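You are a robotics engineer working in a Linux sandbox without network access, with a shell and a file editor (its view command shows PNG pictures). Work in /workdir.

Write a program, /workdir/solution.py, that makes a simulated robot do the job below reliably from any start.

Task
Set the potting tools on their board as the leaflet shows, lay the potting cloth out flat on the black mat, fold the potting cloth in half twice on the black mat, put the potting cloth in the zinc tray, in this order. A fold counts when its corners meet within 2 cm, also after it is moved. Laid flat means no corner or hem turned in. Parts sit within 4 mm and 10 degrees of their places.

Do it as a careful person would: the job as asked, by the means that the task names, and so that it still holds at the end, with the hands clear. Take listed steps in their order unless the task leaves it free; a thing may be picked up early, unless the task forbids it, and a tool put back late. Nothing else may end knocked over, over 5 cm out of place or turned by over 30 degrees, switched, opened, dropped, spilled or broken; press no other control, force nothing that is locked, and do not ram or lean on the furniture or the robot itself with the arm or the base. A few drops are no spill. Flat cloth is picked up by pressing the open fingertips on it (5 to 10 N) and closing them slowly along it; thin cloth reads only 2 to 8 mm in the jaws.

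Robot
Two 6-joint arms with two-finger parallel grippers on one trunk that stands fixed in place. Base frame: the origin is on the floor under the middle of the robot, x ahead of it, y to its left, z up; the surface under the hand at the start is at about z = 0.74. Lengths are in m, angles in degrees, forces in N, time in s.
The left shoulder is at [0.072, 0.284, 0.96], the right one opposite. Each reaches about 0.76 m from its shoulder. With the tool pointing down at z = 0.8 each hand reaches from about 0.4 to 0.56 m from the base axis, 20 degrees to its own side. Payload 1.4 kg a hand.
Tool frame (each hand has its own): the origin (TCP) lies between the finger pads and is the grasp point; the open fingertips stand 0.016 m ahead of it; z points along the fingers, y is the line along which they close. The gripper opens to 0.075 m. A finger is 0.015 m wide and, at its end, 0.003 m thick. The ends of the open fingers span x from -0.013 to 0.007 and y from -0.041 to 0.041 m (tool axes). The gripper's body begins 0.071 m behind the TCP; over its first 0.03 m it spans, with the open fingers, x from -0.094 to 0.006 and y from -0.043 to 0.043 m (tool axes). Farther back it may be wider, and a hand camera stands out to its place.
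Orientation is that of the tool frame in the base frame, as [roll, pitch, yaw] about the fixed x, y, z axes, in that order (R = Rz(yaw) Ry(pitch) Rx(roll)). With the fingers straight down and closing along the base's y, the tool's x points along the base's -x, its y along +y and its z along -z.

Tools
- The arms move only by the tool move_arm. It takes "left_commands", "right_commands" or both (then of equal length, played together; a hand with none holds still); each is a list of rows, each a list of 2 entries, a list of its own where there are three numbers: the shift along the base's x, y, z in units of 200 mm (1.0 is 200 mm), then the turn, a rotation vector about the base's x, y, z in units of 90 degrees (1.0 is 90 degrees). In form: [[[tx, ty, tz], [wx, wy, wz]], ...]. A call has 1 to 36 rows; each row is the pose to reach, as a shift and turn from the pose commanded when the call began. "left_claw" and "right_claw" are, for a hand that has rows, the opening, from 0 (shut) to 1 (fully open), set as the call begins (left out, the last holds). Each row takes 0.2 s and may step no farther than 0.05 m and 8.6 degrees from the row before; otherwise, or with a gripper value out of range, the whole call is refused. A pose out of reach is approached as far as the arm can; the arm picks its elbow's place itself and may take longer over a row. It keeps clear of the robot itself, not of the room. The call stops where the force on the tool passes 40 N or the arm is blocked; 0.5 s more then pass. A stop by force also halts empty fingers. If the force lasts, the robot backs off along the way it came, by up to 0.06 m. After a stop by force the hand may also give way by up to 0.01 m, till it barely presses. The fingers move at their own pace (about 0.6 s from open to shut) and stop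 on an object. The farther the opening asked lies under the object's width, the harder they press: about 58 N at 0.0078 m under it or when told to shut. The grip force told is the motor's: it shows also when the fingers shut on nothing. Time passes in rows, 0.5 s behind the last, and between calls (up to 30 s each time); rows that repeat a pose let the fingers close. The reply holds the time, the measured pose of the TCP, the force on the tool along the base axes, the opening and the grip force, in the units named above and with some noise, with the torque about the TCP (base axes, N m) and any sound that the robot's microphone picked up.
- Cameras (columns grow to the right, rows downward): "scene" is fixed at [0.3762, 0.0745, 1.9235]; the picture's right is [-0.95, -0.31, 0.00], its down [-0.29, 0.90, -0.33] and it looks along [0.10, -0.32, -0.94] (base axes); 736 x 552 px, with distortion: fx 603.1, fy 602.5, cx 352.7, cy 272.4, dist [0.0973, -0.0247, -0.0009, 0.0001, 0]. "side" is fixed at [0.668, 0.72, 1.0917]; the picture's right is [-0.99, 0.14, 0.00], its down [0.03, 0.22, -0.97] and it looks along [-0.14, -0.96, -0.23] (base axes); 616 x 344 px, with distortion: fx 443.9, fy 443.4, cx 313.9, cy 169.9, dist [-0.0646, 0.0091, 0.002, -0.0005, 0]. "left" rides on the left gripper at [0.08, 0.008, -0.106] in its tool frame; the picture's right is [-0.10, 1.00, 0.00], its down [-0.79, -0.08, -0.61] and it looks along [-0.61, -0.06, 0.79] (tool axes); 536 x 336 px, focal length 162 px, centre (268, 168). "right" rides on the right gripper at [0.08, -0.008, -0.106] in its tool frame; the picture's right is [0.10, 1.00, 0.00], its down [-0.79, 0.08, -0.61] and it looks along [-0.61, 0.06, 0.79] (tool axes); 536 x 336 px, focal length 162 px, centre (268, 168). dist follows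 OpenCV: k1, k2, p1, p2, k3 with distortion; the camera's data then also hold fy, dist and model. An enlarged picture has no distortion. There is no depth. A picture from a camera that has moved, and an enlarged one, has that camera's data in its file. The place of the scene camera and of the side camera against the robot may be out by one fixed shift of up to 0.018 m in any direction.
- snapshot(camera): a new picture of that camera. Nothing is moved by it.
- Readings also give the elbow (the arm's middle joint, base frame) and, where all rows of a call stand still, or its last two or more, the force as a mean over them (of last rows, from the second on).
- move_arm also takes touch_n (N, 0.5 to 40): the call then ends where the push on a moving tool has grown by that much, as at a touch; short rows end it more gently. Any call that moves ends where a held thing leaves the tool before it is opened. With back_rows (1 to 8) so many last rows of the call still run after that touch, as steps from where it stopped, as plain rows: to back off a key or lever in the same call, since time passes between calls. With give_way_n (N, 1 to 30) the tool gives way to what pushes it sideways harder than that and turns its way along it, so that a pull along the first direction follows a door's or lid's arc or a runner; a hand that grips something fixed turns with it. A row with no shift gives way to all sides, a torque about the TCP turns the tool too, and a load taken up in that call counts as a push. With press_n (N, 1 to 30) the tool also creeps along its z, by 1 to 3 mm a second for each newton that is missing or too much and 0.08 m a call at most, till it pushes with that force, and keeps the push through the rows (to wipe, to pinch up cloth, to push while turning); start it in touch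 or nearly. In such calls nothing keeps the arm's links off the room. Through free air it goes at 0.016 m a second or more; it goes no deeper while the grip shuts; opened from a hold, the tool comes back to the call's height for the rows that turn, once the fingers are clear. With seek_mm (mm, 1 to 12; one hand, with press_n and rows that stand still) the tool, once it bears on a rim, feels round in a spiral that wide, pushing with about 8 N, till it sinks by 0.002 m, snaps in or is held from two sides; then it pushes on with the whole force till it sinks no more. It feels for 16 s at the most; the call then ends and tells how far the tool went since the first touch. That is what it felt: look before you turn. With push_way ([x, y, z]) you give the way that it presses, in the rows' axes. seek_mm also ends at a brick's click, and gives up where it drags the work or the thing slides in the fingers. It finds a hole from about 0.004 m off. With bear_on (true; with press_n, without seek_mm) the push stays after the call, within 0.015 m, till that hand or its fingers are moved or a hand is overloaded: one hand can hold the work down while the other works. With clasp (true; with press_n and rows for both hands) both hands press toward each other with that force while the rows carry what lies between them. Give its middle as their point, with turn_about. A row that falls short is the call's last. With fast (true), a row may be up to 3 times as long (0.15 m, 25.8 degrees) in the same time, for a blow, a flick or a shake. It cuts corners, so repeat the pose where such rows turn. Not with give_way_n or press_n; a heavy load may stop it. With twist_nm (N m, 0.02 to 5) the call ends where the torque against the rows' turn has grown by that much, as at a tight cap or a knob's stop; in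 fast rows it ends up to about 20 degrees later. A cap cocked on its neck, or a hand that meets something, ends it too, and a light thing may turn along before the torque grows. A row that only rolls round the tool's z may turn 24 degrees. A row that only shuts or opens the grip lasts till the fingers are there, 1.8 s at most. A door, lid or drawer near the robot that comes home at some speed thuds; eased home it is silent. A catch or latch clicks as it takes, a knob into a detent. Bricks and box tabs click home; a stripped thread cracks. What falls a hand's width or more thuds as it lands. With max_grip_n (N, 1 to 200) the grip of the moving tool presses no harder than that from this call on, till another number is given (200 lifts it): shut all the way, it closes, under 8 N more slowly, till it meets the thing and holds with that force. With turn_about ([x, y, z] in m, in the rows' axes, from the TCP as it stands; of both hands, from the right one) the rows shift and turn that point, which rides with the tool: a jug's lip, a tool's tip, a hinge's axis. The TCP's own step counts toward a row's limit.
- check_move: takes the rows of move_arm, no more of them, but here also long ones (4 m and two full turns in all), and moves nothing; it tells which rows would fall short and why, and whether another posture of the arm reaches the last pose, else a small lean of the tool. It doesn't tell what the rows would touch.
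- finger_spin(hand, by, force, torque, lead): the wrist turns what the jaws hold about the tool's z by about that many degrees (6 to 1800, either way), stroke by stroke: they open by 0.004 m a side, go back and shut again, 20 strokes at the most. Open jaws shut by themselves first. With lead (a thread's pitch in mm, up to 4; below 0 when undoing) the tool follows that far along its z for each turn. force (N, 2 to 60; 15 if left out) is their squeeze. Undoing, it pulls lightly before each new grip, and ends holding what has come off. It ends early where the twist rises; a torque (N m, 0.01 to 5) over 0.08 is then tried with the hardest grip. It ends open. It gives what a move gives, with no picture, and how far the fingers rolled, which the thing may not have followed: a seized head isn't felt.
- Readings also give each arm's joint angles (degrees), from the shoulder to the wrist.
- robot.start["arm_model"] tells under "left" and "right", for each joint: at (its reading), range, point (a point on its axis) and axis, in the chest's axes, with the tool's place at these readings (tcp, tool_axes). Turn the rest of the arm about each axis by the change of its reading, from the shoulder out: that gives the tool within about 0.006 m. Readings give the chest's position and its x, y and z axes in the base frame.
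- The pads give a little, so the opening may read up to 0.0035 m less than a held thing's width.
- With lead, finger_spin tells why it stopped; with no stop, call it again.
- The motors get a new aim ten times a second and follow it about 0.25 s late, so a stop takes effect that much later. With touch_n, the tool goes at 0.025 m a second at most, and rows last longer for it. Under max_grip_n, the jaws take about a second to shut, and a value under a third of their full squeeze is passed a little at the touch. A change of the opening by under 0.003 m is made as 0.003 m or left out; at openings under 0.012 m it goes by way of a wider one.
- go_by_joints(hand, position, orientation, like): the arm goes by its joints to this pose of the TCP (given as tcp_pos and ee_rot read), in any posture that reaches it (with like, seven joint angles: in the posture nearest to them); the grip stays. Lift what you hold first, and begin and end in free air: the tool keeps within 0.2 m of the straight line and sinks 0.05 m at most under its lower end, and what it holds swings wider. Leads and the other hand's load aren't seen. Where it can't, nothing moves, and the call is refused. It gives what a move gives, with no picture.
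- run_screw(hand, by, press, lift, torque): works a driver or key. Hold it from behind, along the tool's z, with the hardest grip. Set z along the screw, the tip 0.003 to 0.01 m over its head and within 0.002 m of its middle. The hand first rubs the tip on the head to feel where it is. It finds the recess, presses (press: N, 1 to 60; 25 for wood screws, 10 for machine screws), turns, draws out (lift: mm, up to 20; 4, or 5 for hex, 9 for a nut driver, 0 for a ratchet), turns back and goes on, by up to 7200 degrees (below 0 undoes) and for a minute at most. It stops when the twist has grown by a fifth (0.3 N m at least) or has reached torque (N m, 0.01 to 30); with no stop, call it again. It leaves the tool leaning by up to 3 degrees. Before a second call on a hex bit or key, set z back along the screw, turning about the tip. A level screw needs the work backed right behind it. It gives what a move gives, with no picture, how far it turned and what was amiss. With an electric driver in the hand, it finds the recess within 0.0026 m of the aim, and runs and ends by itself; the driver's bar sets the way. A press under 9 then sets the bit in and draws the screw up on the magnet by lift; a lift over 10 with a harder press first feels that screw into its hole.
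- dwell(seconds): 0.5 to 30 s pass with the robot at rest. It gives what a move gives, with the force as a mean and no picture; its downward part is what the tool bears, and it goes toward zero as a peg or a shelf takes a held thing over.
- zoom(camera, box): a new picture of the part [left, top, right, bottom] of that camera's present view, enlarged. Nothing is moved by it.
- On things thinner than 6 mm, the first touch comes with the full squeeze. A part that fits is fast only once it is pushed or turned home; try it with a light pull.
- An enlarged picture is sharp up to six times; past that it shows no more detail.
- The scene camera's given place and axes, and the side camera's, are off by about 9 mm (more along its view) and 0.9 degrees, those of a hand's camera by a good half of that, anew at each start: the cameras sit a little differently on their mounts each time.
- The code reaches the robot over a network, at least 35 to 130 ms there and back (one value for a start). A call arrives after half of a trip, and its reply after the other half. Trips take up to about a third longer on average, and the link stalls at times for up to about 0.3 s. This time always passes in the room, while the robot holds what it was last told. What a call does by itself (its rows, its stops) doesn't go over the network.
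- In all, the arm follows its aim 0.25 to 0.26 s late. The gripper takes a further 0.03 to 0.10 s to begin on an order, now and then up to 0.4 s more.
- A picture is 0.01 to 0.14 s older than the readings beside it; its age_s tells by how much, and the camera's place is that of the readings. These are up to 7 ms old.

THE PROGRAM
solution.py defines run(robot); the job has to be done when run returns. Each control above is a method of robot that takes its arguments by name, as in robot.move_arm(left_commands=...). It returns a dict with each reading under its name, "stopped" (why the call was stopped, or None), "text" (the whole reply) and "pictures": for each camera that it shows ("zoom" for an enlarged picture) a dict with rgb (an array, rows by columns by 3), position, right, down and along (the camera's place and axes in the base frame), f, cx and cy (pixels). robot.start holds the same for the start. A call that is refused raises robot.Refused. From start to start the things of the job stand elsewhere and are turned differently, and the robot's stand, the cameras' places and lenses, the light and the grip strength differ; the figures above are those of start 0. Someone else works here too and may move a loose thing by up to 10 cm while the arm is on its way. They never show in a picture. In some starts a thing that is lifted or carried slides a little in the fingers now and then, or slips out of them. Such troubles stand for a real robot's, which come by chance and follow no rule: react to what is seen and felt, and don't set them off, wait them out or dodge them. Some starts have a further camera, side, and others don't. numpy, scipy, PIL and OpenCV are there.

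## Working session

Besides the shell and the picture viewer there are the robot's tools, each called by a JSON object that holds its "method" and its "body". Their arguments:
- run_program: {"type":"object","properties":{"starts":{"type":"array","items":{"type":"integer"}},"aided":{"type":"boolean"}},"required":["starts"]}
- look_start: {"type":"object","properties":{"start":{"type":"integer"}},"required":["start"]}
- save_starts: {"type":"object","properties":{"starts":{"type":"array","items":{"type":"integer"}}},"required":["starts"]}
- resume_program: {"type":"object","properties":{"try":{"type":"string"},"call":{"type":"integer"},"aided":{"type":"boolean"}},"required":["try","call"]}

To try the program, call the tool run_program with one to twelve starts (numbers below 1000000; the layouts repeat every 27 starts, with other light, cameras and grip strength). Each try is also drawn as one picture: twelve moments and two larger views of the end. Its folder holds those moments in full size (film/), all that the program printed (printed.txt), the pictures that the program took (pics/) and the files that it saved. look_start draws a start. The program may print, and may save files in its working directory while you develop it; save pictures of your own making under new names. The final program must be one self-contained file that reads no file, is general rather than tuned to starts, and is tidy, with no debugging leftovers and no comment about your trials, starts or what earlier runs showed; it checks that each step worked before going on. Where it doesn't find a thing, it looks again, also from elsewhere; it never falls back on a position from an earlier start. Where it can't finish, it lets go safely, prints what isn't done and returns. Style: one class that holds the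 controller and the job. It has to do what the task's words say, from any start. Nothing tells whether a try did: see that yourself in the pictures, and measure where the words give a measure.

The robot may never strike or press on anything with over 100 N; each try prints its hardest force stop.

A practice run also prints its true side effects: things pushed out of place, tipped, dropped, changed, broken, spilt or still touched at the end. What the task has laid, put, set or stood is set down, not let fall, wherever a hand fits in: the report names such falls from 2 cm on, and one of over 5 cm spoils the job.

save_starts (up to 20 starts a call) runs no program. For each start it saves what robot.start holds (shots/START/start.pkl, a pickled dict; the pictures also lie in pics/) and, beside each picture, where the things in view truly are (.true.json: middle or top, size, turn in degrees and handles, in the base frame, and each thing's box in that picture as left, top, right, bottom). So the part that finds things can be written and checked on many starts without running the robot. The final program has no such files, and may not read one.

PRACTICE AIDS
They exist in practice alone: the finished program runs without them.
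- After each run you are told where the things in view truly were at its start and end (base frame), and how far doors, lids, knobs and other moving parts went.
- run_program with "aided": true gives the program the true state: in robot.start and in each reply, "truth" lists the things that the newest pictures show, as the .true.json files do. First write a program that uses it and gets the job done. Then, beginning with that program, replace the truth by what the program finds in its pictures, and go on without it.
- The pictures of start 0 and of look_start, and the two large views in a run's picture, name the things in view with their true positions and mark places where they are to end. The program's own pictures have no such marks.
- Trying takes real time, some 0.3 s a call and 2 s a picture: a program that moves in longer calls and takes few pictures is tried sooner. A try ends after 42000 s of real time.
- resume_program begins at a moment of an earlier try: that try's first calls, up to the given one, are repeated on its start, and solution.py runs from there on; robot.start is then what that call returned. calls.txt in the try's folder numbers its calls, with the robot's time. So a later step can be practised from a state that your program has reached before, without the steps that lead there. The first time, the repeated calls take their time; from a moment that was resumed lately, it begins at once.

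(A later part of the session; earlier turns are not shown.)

View /workdir/tmp/m.png

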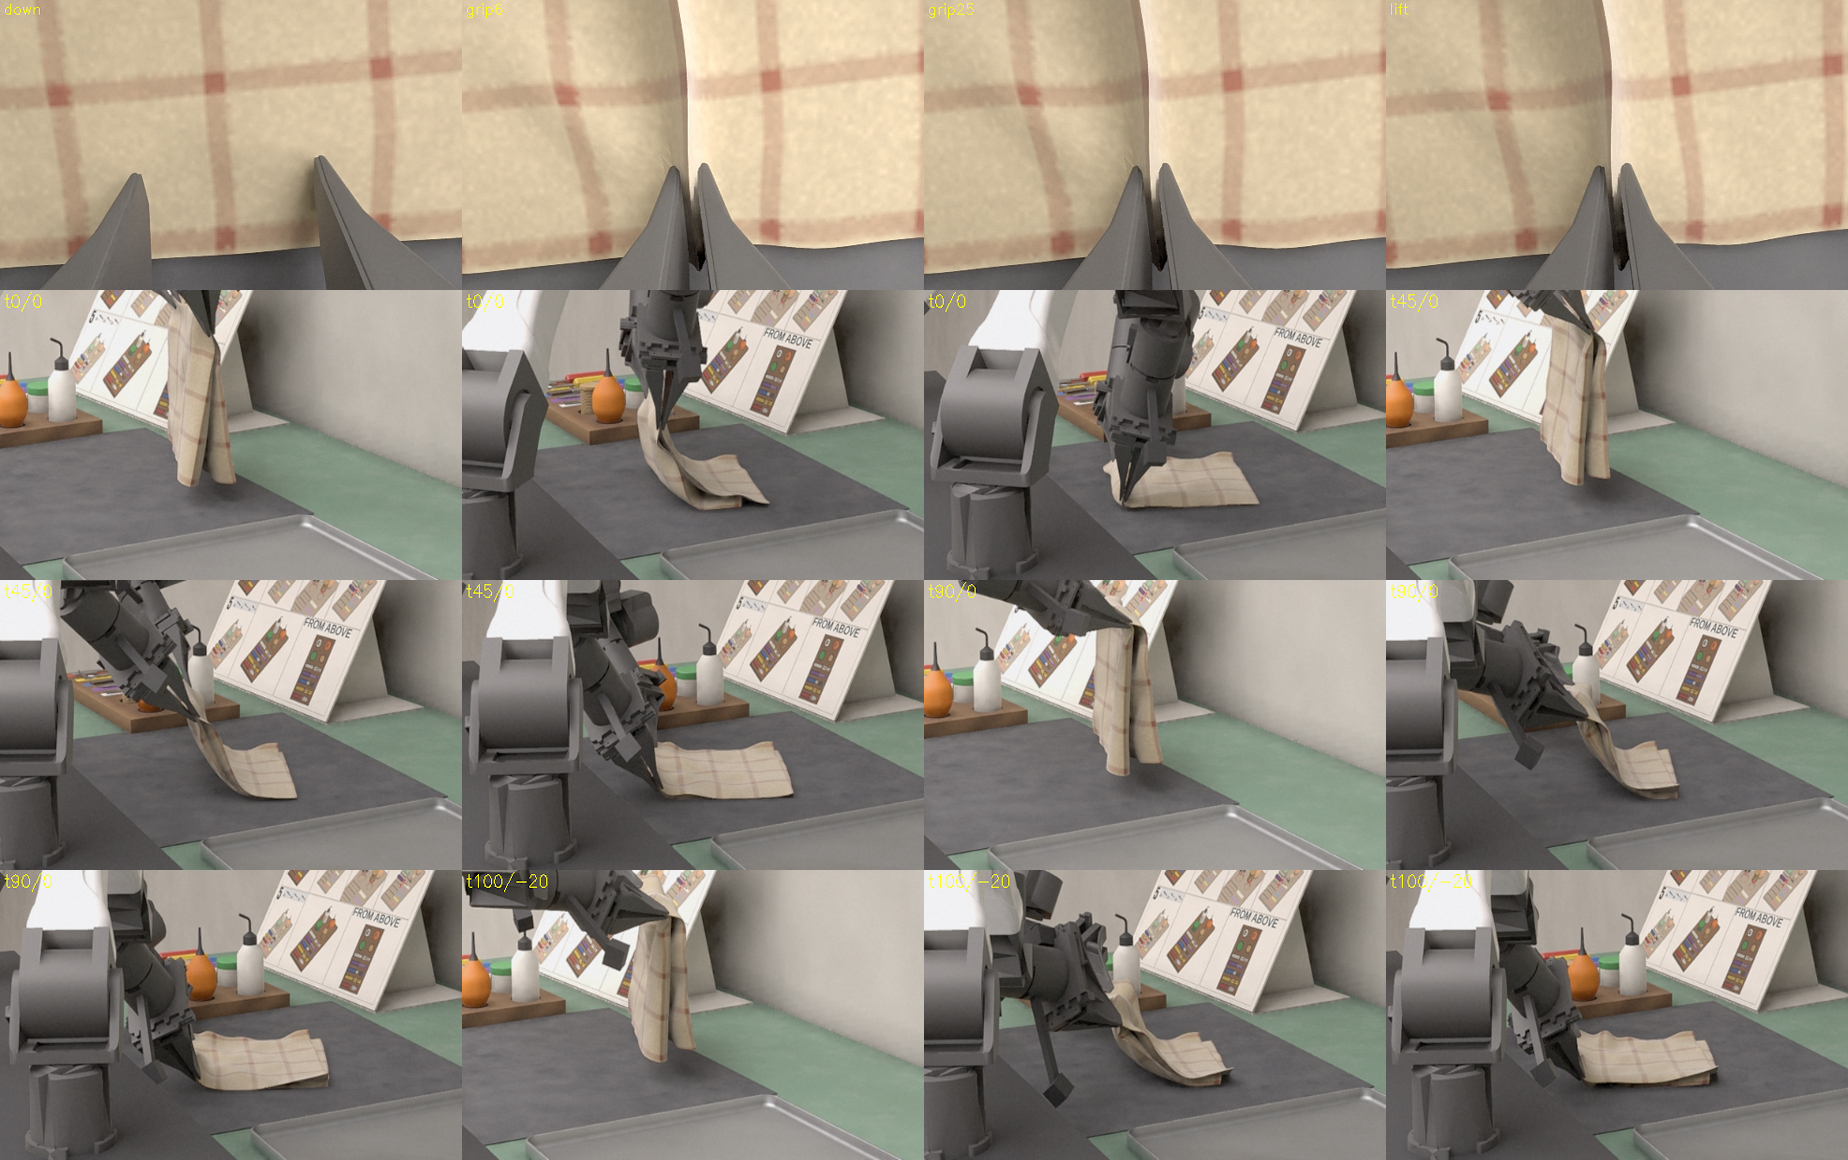

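```bash
cd /workdir
cat vv.py; ls runs/045_start*/v_*_round.pkl | cut -d/ -f2 | uniq -c; ls runs/0[34]*/v_*_round.pkl | wc -l; python vv.py 6 320 $(for s in 21 24 19; do ls runs/045_start$s/v_*_round.pkl | head -4; done; for s in 10 25; do ls runs/045_start$s/v_*_round.pkl | head -6; done)
```

```text
# montage of new-format v_ files: vv.py cols size files...
exec(open('dev.py').read())
import sys,pickle
from PIL import Image
def vload(f):
    d=pickle.load(open(f,'rb'));rgb=cv2.imdecode(d['rgb'],1);n=rgb.shape[0]
    unk=np.unpackbits(d['unk'])[:n*n].reshape(n,n)>0
    V=cloth_view(d['origin'],d['tones'].astype(np.float32),unk,d['origin']+n*PLAN_STEP/2)
    if V is None: V=NS(origin=d['origin'],share=0)
    V.rgb=rgb;V.d=d;V.tones=d['tones'].astype(np.float32);V.off=d['mat'][:2,3]-np.array(d['tmat']['top'][:2]) if d['tmat'] else np.zeros(2)
    V.C=np.array(d['truth']['own_corners']) if d['truth'] else None
    return V
if __name__=='__main__':
    cols,size=int(sys.argv[1]),int(sys.argv[2]);fs=sys.argv[3:];W=Image.new('RGB',(cols*size,-(-len(fs)//cols)*size))
    for i,f in enumerate(fs):
        V=vload(f);im=np.clip(V.rgb*(200/np.percentile(V.rgb,98)),0,255).astype(np.uint8)[::-1];k=size/im.shape[0];im=cv2.resize(im,(size,size),interpolation=cv2.INTER_AREA if k<1 else cv2.INTER_CUBIC)
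        if V.C is not None:
            for n,p in enumerate(V.C):
                q=(p[:2]+V.off-V.origin)/PLAN_STEP*k;q=(int(q[0]),int(size-q[1]));cv2.circle(im,q,2,[(255,0,0),(0,255,0),(0,160,255),(255,0,255)][n],-1)
        for p in V.d.get('marks',[]):
            q=(p[:2]-V.origin)/PLAN_STEP*k;cv2.circle(im,(int(q[0]),int(size-q[1])),6,(255,255,255),1)
        cv2.putText(im,f.split('/')[-2][4:]+' '+f.split('/')[-1][2:-4],(4,14),0,.45,(255,255,0));W.paste(Image.fromarray(im),(i%cols*size,i//cols*size))
    W.save('tmp/m.png')
     15 045_start10
     53 045_start18
     17 045_start19
      4 045_start21
      3 045_start24
      8 045_start25
     31 045_start29
      7 045_start31
154
```

View /workdir/tmp/m.png

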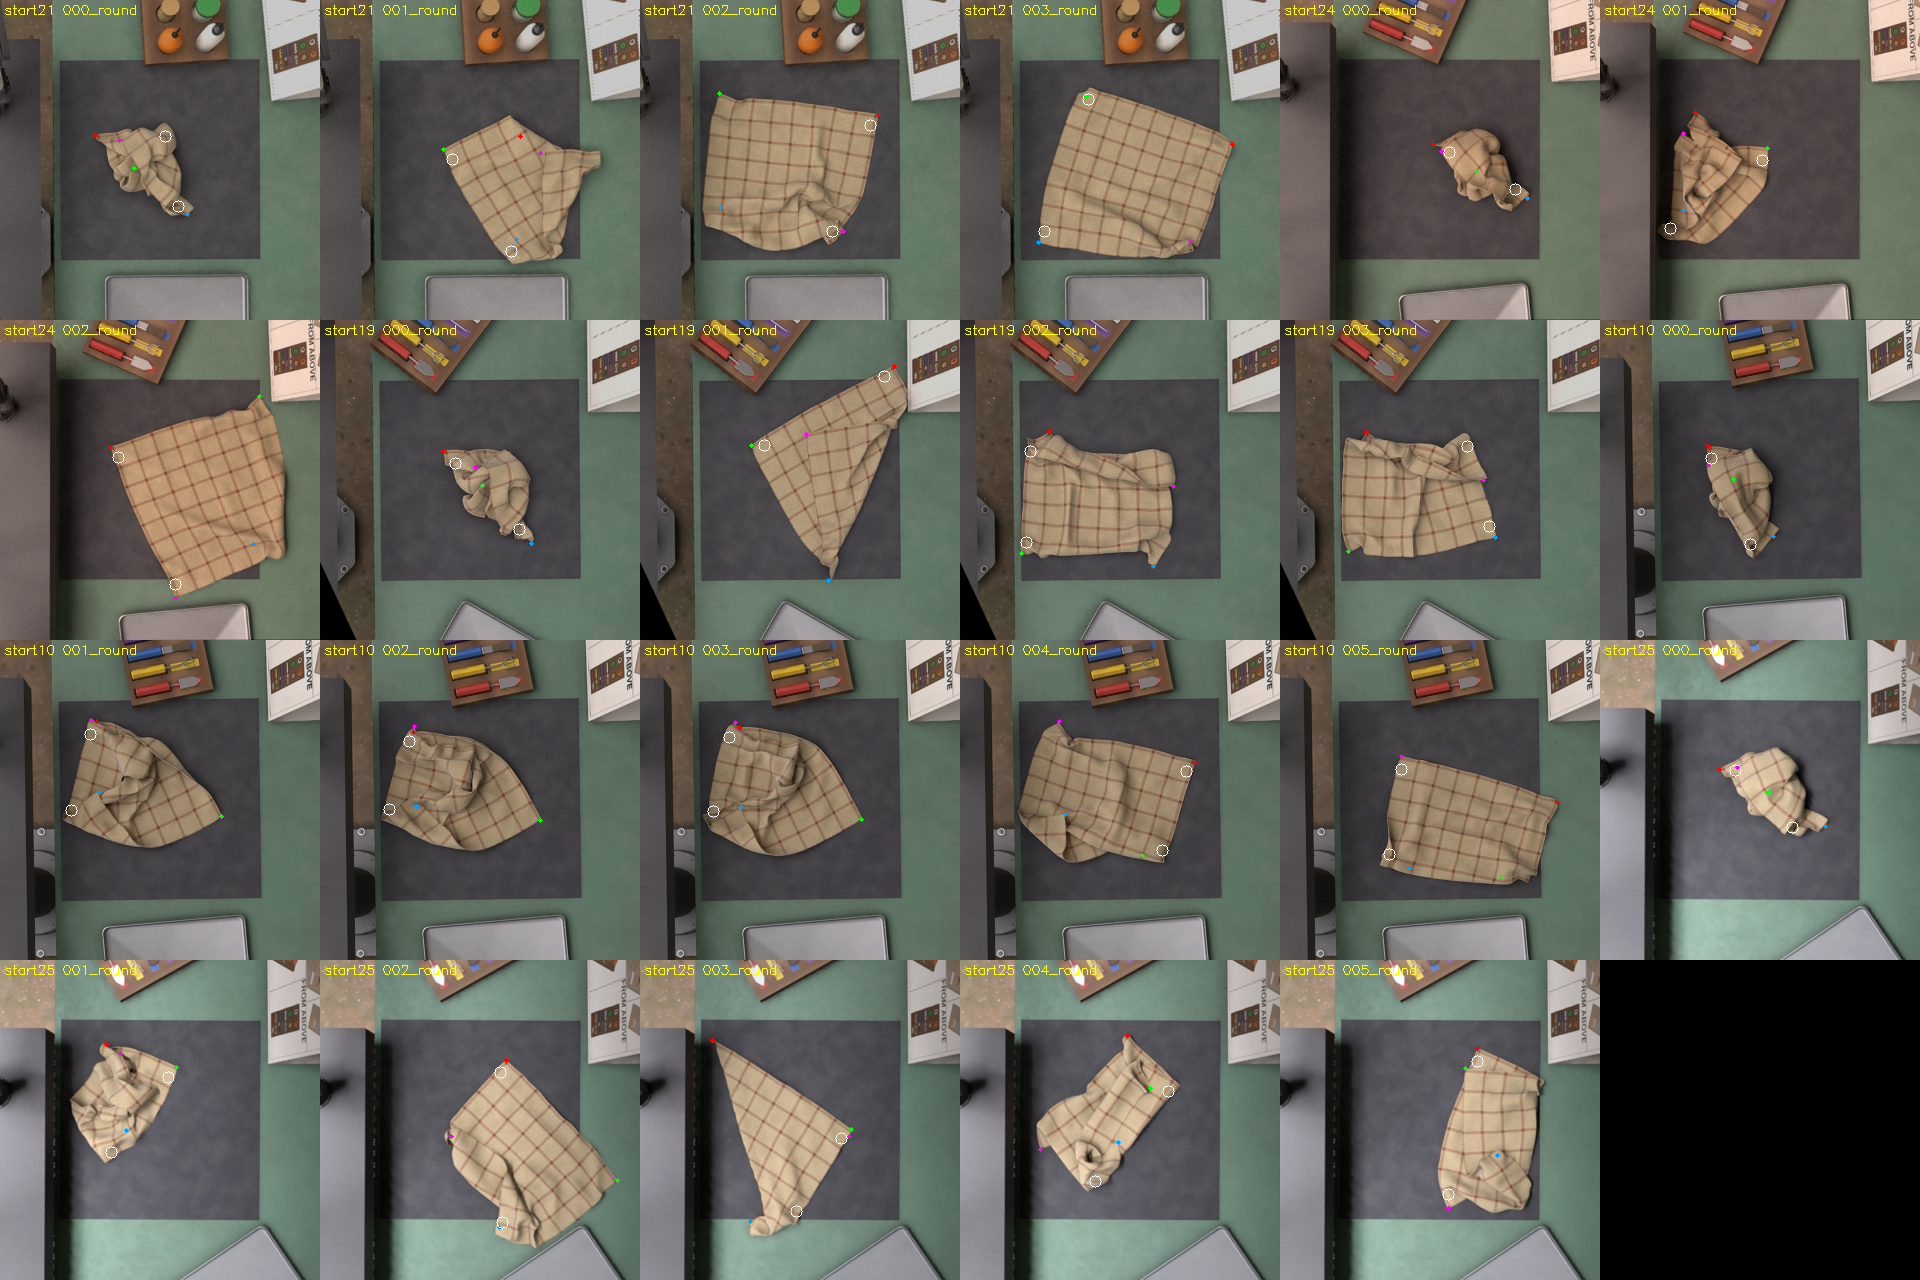

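```bash
cd /workdir && cat > exp/q6.py <<'E'
C=[(-.22,.18),(-.14,.15),(-.105,.129),(-.065,.094),(-.02,.035),(0,.012)]
def run(robot):
    j=restore(robot)
    guarded(body,j);times(j)
def body(j):
    v,st=j.arrange_strip(j.stage[1]);j.stage=('strip',st.facing);m=(st.corners[0]+st.corners[1])/2;u=unit(st.corners[1]-st.corners[0])
    sidepic(j,'before',np.r_[m,MAT_Z],.1)
    for a in (-.141,-.047,.047,.141):
        p=m+a*u-.016*st.facing;h,T,c=nearest_hand(j,p,heading(u),.045);log('iron',h,c)
        if c<50:
            j.park([OTHER[h]]);j.travel(h,shifted(T,.04*UP),.045,still=0);j.touch_down({h:T},.045,9);j.follow({h:[shifted(j.where(h),.04*UP)]},.02,still=0)
    j.park();sidepic(j,'after',np.r_[m,MAT_Z],.1)
    s=Lay(j,lambda way:5*way[0])
    j.pinch(s.at,FOLD_GAP,.012,.004);s.rel('lift')
    if min(map(j.gap,HANDS))<.003: return
    s.go([((s.g.middle-s.end)@s.p.way,.22,0,(s.g.middle-s.end)@s.g.u)])
    for t,dz in ((45,0),(0,0),(70,0)):
        n='t%d/%d'%(t,dz*1e3)
        if not s.go([(-.1,.21,t),(-.24,.2,t)]): continue
        if s.rel(n+' hang')[:,0].max()>100: return
        s.pic(n)
        s.go([(a,z+dz,t) for a,z in C[:4]]);s.rel(n+' mid');s.pic(n)
        s.go([(a,z,min(t,45)) for a,z in C[4:]]);s.rel(n+' END')
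    j.release_crease(HANDS);v=folded_view(j,'fold2')
E
./mk.sh clib ilib plib qlib q6
```

```text
(no output)
```

{"method": "resume_program", "body": {"try": "045_start21", "call": 719, "aided": true}}

```text
start 21: the program ran to its end; ended at 1274 s after 110 calls; force stops 0; side effects: none; picture: runs/049_start21/film.png
truly, at the start (base frame, m): tool board middle [0.483, 0.59, 0.751], turned -177.0 degrees; red mini spade middle [0.523, -0.248, 0.753], turned 90.0 degrees; yellow mini rake middle [0.361, -0.25, 0.754], turned 90.0 degrees; blue mini brush middle [0.577, -0.25, 0.753], turned 90.0 degrees; purple mini dibber middle [0.415, -0.25, 0.753], turned 90.0 degrees; white mini fork middle [0.469, -0.248, 0.753], turned 90.0 degrees; squeeze bottle middle [0.505, -0.118, 0.807], turned 0.0 degrees; air blower middle [0.579, -0.117, 0.8], turned 0.0 degrees; sealed powder tub middle [0.431, -0.118, 0.767], turned 0.0 degrees; twine spool middle [0.357, -0.119, 0.769], turned 0.0 degrees; potting cloth middle [0.398, 0.185, 0.767], its own corners [[0.29, 0.256, 0.743], [0.379, 0.18, 0.743], [0.498, 0.078, 0.743], [0.345, 0.243, 0.762]], 19% lying open; black mat top [0.436, 0.2, 0.742], turned -90.0 degrees; kit tray top [0.468, -0.203, 0.744], turned 0.0 degrees; zinc tray middle [0.468, -0.203, 0.748], turned 0.0 degrees
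truly, at the end (base frame, m): tool board middle [0.483, 0.589, 0.751], turned -177.0 degrees; red mini spade middle [0.478, 0.738, 0.763], turned -177.0 degrees; yellow mini rake middle [0.482, 0.7, 0.765], turned -176.0 degrees; blue mini brush middle [0.486, 0.659, 0.764], turned -176.0 degrees; purple mini dibber middle [0.488, 0.622, 0.764], turned -177.0 degrees; white mini fork middle [0.489, 0.579, 0.764], turned -177.0 degrees; squeeze bottle middle [0.533, 0.458, 0.813], turned -176.0 degrees; air blower middle [0.448, 0.451, 0.806], turned -176.0 degrees; sealed powder tub middle [0.529, 0.526, 0.773], turned -175.0 degrees; twine spool middle [0.446, 0.521, 0.774], turned -177.0 degrees; potting cloth middle [0.379, 0.143, 0.745], its own corners [[0.479, 0.203, 0.743], [0.475, 0.183, 0.743], [0.496, 0.187, 0.75], [0.489, 0.191, 0.761]], 27% lying open; black mat top [0.436, 0.2, 0.742], turned -90.0 degrees; kit tray top [0.468, -0.203, 0.744], turned 0.0 degrees
```

```bash
cd /workdir; cut -c1-200 runs/049_start21/dev.txt | grep -v 'board sh\|again' | tail -26; python mf.py 4 330 1 runs/049_start21/f_*.png
```

```text
iron left 4.440892098500626e-16
iron left 4.440892098500626e-16
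iron left 4.440892098500626e-16
iron right 114.09149432994798
   tray moved [0. 0.]
STRIP 002_strip share 0.513 flaw 1 [381, 192, 376, 189] [1, 1, 1, 1] 2 facing -105 here 1.6/0.7 best 1.2/0.8 swing 10 by [-0.056 -0.066] {'01': [-3, 2, 0], '23': [1, -1, 7]}
   fold: grip 74 mid [0.373 0.146] way 164 [ 0.8 -3.9  3.1] tilt [7, 0]
order [3, 2, 0, 1]
   shift left [-2.6  1.6] 0.99 known 0.63
   shift right [0.6 0.6] 0.98 known 0.84
open hand left
   pinch left lean 28 0.006 [[-2, 0, 6], [-2, 1, 4], [-5, 0, 4]]
   pinch right lean 24 0.0033 [[1, 0, 5], [1, -1, 3], [-1, 0, 3]]
   lift s -167 z 15 [-1, 0] [[-165 95 12] [-164 95 3] [163 90 9] [167 90 9]] MAX 9 [6.0, 3.3]
   t45/0 hang s -239 z 199 [37, 24] [[-12 95 36] [2 95 28] [19 96 31] [17 91 28]] MAX 32 [5.8, 3.3]
   t45/0 mid s -61 z 93 [31, 28] [[-122 91 19] [-127 88 7] [-104 93 1] [-106 71 1]] MAX 31 [5.8, 3.3]
   t45/0 END s 0 z 14 [32, 22] [[-168 92 17] [-173 90 7] [-150 95 1] [-153 73 1]] MAX 30 [5.8, 3.3]
   t0/0 hang s -238 z 198 [29, 19] [[-31 97 39] [-15 99 31] [4 100 34] [1 90 34]] MAX 36 [5.8, 3.3]
   t0/0 mid s -63 z 91 [-15, -7] [[-128 91 11] [-127 91 4] [-95 94 1] [-104 73 1]] MAX 35 [5.5, 3.2]
   t0/0 END s -2 z 16 [-20, -7] [[-170 91 11] [-168 92 3] [-140 95 1] [-146 73 1]] MAX 32 [5.5, 3.2]
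   t70/0 hang s -238 z 196 [53, 53] [[-32 85 36] [-20 83 23] [5 90 27] [2 79 24]] MAX 39 [5.0, 3.2]
   t70/0 mid s -61 z 92 [53, 53] [[-128 84 18] [-136 81 8] [-113 91 1] [-116 71 1]] MAX 26 [5.0, 3.2]
   t70/0 END s -2 z 16 [40, 23] [[-172 76 19] [-180 73 8] [-160 84 1] [-161 64 1]] MAX 25 [5.0, 3.2]
   tray moved [0. 0.]
FOLD 005_fold2 share 0.262 {'01': [-4, -20, 0], '02': [17, -16, 7], '03': [10, -12, 18], '12': [21, 4, 7], '13': [14, 8, 18], '23': [-7, 4, 11]} top 0.761 t 1274 n 829
real {'snapshot': 17, 'zoom': 10, 'go_by_joints': 25, 'move_arm': 273, 'move_armP': 62} cpu 10
```

View /workdir/tmp/m.png

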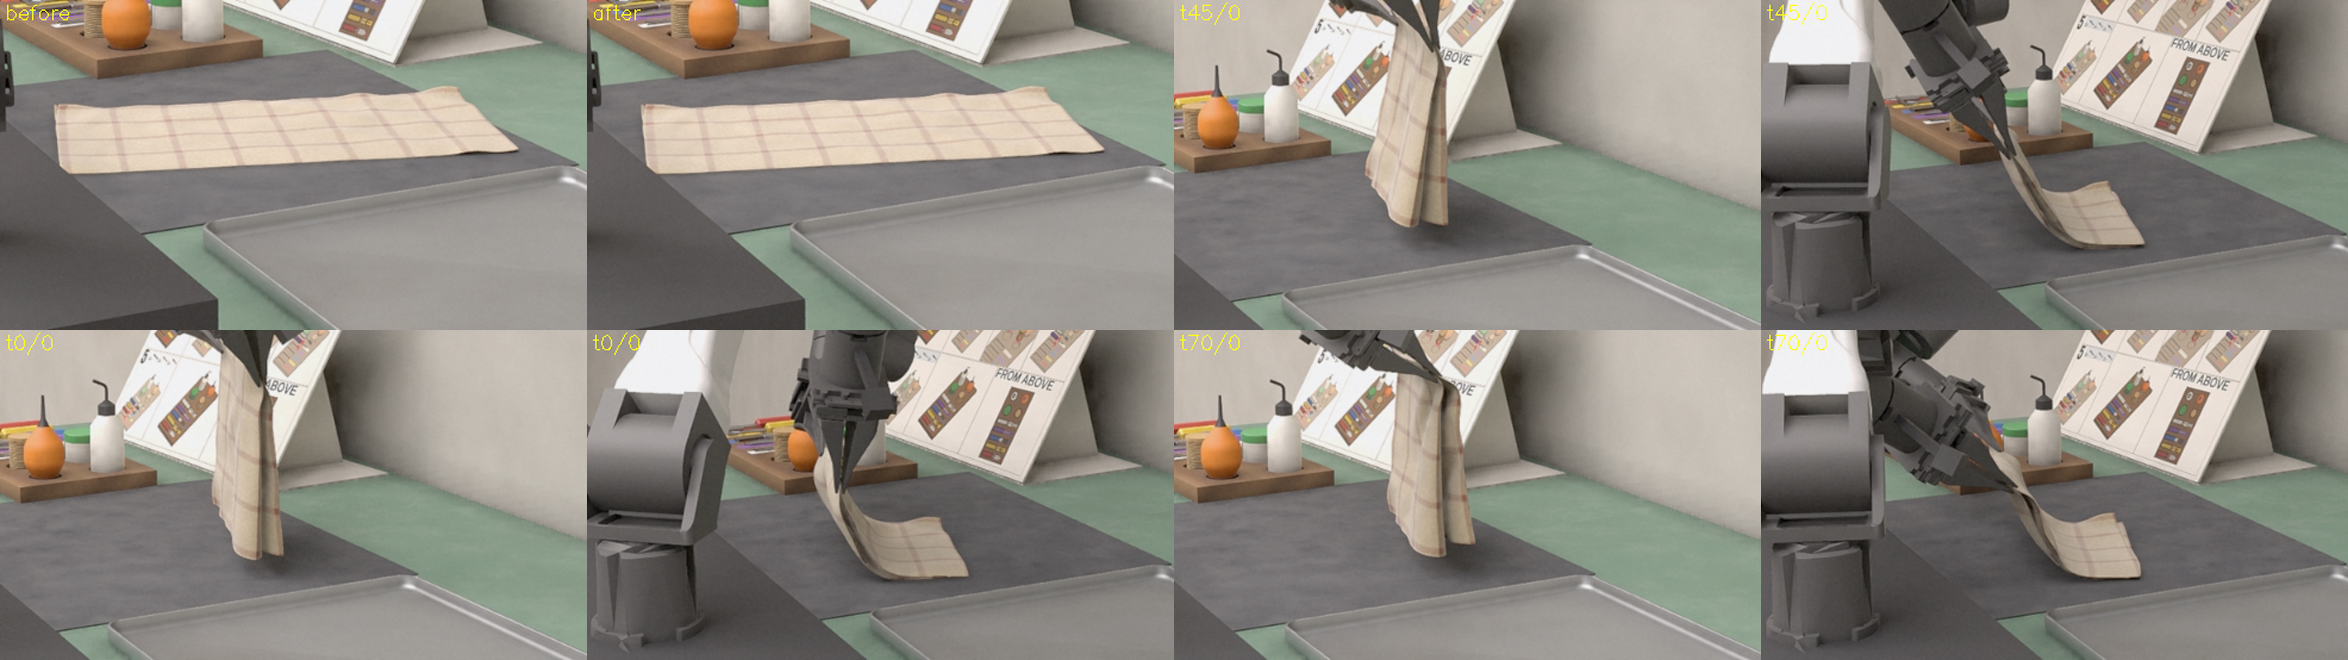

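```bash
cd /workdir && cat > t67.py <<'E'
import pickle,glob,sys,numpy as np,re
for d in sys.argv[1:]:
    txt=open(d+'/dev.txt').read();out=[];last=None
    for f in sorted(glob.glob(d+'/v_*.pkl')):
        k=f.split('/v_')[1][:-4]
        if not re.search('round|smooth',k): continue
        x=pickle.load(open(f,'rb'));C=np.array(x['truth']['own_corners']);off=x['mat'][:2,3]-np.array(x['tmat']['top'][:2])
        t=re.search(k+r'.* t (\d+)',txt).group(1);z=np.round(C[:,2]*1e3-742).astype(int).tolist();op=x['truth']['lies_open']
        s=''
        if 'round' in k:
            for m in x['marks']:
                dd=np.linalg.norm(C[:,:2]+off-m[:2],axis=1);s+='P'+''.join(str(i) for i in np.flatnonzero(dd<.045))
        if op>.9 and z!=last: out.append('%s:%s'%(t,','.join(map(str,z))));last=z
        if s: out.append(s)
    print(d[-2:],' '.join(out)[:900])
E
python t67.py runs/045_start{19,21,24,25,10,29,31}; cat > t68.py <<'E'
exec(open('vl.py').read())
import glob
for f in sorted(glob.glob('runs/045_start2[145]/v_*_ref.pkl'))[::2]:
    V=vload(f);c=squareness(V).corners
    for k in (0,1):
        a,b,d=c[k],c[k+1],c[k-1];u=unit(b-a);s=np.arange(0,norm(b-a),.0005);G=a+s[:,None,None]*u+np.linspace(.02,.25,40)[None,:,None]*(d-a)
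        p=np.median(plan_sample(V,V.red,G),1);pk=[i for i in range(2,len(p)-2) if p[i]==p[max(0,i-40):i+40].max() and p[i]>np.median(p)+.02];print(round(norm(b-a)*1e3),(s[pk]*1e3).round(1),'%.3f %.3f'%(np.median(p),p[pk].mean()))
E
python t68.py
```

```text
19 P0P2 P0P1 PP1 PP2 P0P1 PP2 P0P1 PP1 P0P1 P3P P0P P0P P0 P0P P0P2 P3P2 2056:7,1,1,8 2077:6,2,1,22 2100:7,2,1,24 2120:4,2,2,21 2144:5,2,1,24 2203:4,2,1,22 P0P1 2262:17,3,1,23 2286:15,2,1,23 2307:11,2,1,25 2327:11,2,1,24 2347:8,2,1,23 2365:9,2,1,24
21 PP2 P1P2 P0P3 P1P2 954:1,1,8,13 976:1,1,1,11 996:1,1,1,12 1015:3,1,1,11 1030:2,1,1,11
24 P03P2 P1P P0P3 1259:1,1,-1,1 1279:1,1,1,1
25 P03P P1P P0P2 P13P P1P P01P3 P0P2 P3P2 1937:1,-1,1,1 1951:1,1,1,1
10 P03P P03P P03P P03P P0P P3P P0P P3P2 P0P1 P3P2 P0P1 P3P2 P3P2 P2P1 P3P0 1745:1,4,1,0 1764:1,5,1,1 1785:1,4,1,3 1831:1,6,1,1 1850:1,4,1,3 1895:1,4,1,2 1914:1,5,1,2 1935:1,4,1,2
29 P03P2 1037:1,1,1,14 P2P1 1238:1,1,-1,14 1260:1,1,1,14 P0P1 P2P1 1628:3,0,-1,14 1651:2,1,1,14 1675:3,1,1,14 P0P1 P1P2 P0P3 P1P2 P0P3 P1P2 P1P0 P3P0 2392:1,1,1,2 P2P1 P3P0 P0P1 PP2 P0P1 P1P2 2962:5,1,4,14 2982:4,1,2,14 3004:5,1,1,13 3026:1,1,1,14 PP23 PP2 P0P3 3765:-1,12,4,11 3786:1,12,4,12 3810:1,11,5,12 3832:1,11,6,11 3857:1,12,6,11 3880:1,12,4,11 P01P P0P P0P P0P PP P1P2 4601:8,6,2,1 4624:9,1,-1,1 4644:8,1,1,1 4668:9,1,1,1 4711:10,1,1,1 4735:9,1,1,1 P1P0 4861:9,4,1,1 4886:6,0,1,1 4910:6,1,1,1 4934:8,1,1,1 4957:6,1,1,1 4978:7,1,1,1 5025:4,1,1,1 P1P0 5090:3,-1,1,1 5113:1,1,1,1 5199:5,1,1,1 P1P0 5284:-1,1,1,1 5306:0,1,1,1 5330:1,1,1,1 5375:5,1,1,1 5399:4,1,1,1 P2P3 5550:-1,-1,5,1 5574:-1,1,4,-1 5595:1,1,4,1 5617:1,1,1,1
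31 P3 PP2 P2P1 P2P3 PP0 P0P3 1675:1,1,1,1 1713:-1,1,1,1 1736:1,1,1,1 P0P3
380 [ 50.   95.5 141.  187.5 233.  279.  326.  372. ] 0.123 0.195
376 [ 44.   90.5 137.  183.5 231.  278.5 325.5 368.5] 0.124 0.196
374 [  6.   51.5  97.5 145.  192.  238.5 284.  328.5 372. ] 0.114 0.191
376 [ 44.5  90.5 136.  183.5 229.  275.5 322.5 368.5] 0.116 0.198
377 [  5.   50.5  94.5 141.  188.  232.5 281.  326.  372. ] 0.124 0.188
374 [ 46.5  92.5 139.  185.5 231.  278.  324.  369.5] 0.125 0.197
```

```bash
cd /workdir && cat > t69.py <<'E'
exec(open('vl.py').read())
import glob,collections
N=collections.Counter()
for f in sorted(glob.glob('runs/045_start*/v_*_round.pkl')):
    V=vload(f)
    for c in V.corners:
        if c.own>.5:
            d=np.linalg.norm(V.C[:,:2]+V.off-c.tip,axis=1);N[(int(d.argmin()) if d.min()<.008 else -1,c.insets)]+=1
for k in sorted(N): print(k,N[k])
E
python t69.py; python vv.py 3 620 $(ls runs/045_start2[145]/v_*_ref.pkl | sed -n '1p;3p;5p')
```

```text
(-1, (0, 0)) 47
(-1, (0, 1)) 13
(-1, (1, 0)) 10
(-1, (1, 1)) 2
(0, (0, 0)) 63
(1, (0, 0)) 24
(1, (0, 1)) 3
(1, (1, 0)) 3
(2, (0, 0)) 43
(2, (0, 1)) 3
(3, (0, 0)) 38
(3, (0, 1)) 1
(3, (1, 0)) 1
```

View /workdir/tmp/m.png

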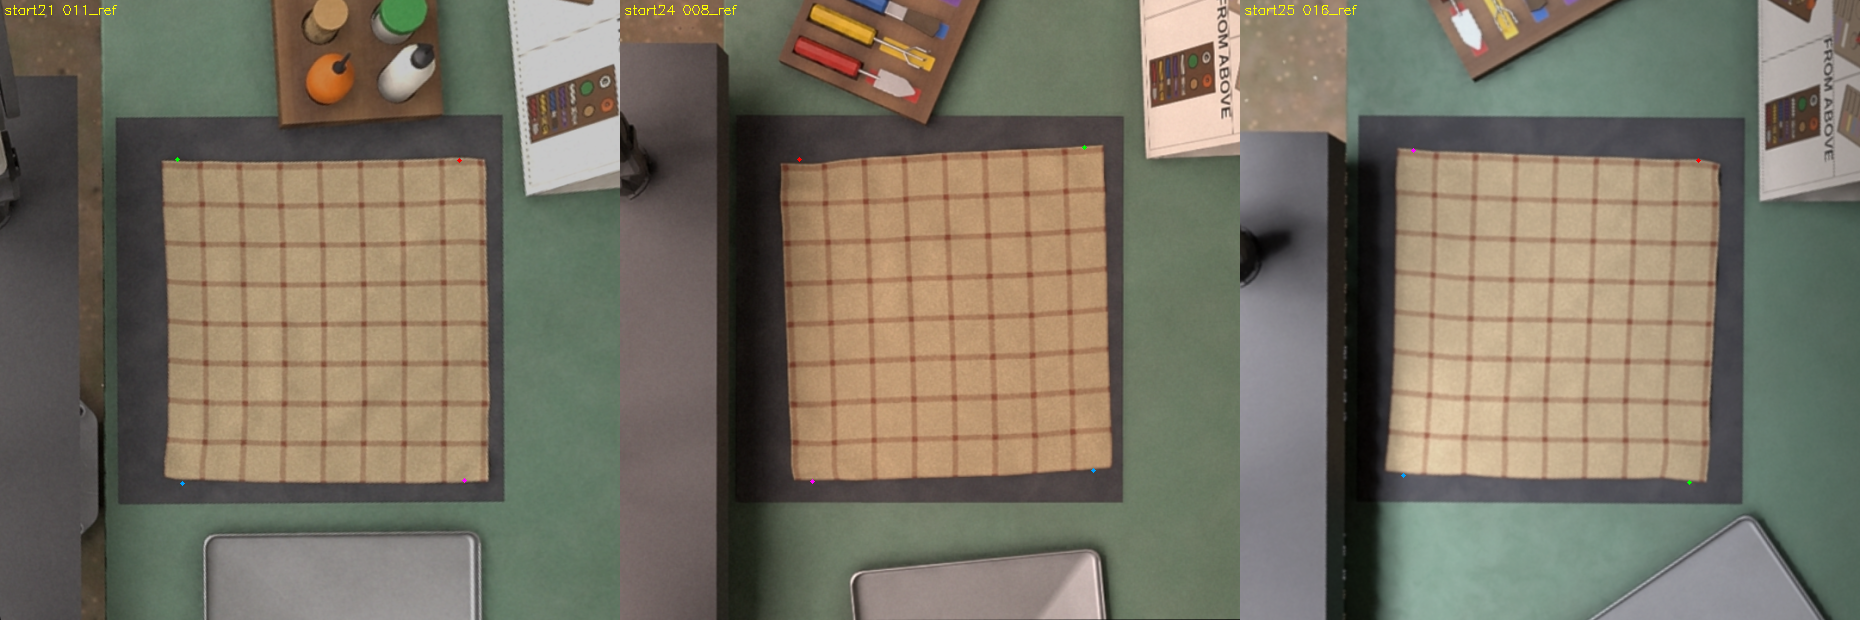

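```bash
cd /workdir
cat > t68.py <<'E'
exec(open('vl.py').read())
import glob
for d in sorted(glob.glob('runs/035_*'))+sorted(glob.glob('runs/045_*')):
    fs=sorted(glob.glob(d+'/v_*_smooth.pkl'))
    if not fs: continue
    V=vload(fs[-1]);c=squareness(V).corners;o=[]
    for k in range(4):
        a,b,e=c[k],c[(k+1)%4],c[k-1];u=unit(b-a);s=np.arange(0,.11,.0005);G=a+s[:,None,None]*u+np.linspace(.2,.8,40)[None,:,None]*(e-a)
        p=np.median(plan_sample(V,V.red,G),1);o.append([round(s[i]*1e3) for i in range(2,len(p)-2) if p[i]==p[max(0,i-40):i+40].max() and p[i]>np.median(p)+.02])
    print(d[5:],o,'%.3f %.3f'%(np.median(p),p.max()))
ims=[]
for f in sorted(glob.glob('runs/0[34]5_*/v_000_round.pkl')):
    V=vload(f);G=plan_points(V.middle,.15);im=cv2.resize(plan_sample(V,V.rgb,G)[::-1],(450,450),interpolation=cv2.INTER_CUBIC);im=np.clip(im*(220/np.percentile(im,99)),0,255).astype(np.uint8)
    for n,p in enumerate(V.C):
        q=(p[:2]+V.off-G[0,0])*1500;q=(int(q[0]),int(450-q[1]));col=[(255,0,0),(0,255,0),(0,160,255),(255,0,255)][n];cv2.circle(im,q,3,col,-1);cv2.putText(im,'%d'%(p[2]*1e3-742),(4,40+16*n),0,.5,col)
    cv2.putText(im,f[5:16],(4,14),0,.5,(255,255,0));ims.append(im)
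Image.fromarray(np.vstack([np.hstack(ims[i:i+4]) for i in range(0,12,4)])).save('tmp/m.png')
E
python t68.py
```

```text
035_start1 [[45, 90], [46, 92], [3, 50, 96], [7, 53, 99]] 0.128 0.210
035_start22 [[46, 92], [48, 94], [9, 54, 101], [7, 52, 98]] 0.122 0.196
035_start7 [[42, 88], [48, 94], [12, 58, 104], [8, 52, 99]] 0.118 0.195
035_start9 [[46, 93], [6, 51, 97], [7, 52, 98], [48, 93]] 0.123 0.198
045_start10 [[1, 45, 91], [4, 49, 96], [6, 52, 98], [46, 92]] 0.127 0.208
045_start18 [[2, 48, 95], [4, 50, 95], [7, 52, 96], [48, 94]] 0.124 0.196
045_start19 [[8, 52, 99], [46, 92], [48, 94], [5, 50, 96]] 0.125 0.203
045_start21 [[50, 95], [42, 89], [6, 52, 98], [9, 54, 100]] 0.125 0.199
045_start24 [[5, 52, 98], [42, 89], [2, 45, 90], [6, 52, 98]] 0.117 0.202
045_start25 [[7, 48, 94], [44, 91], [5, 50, 97], [7, 54, 99]] 0.125 0.195
045_start29 [[50, 96], [5, 51, 96], [6, 52, 98], [46, 92]] 0.135 0.209
045_start31 [[7, 53, 100], [46, 92], [46, 93], [2, 48, 94]] 0.128 0.201
```

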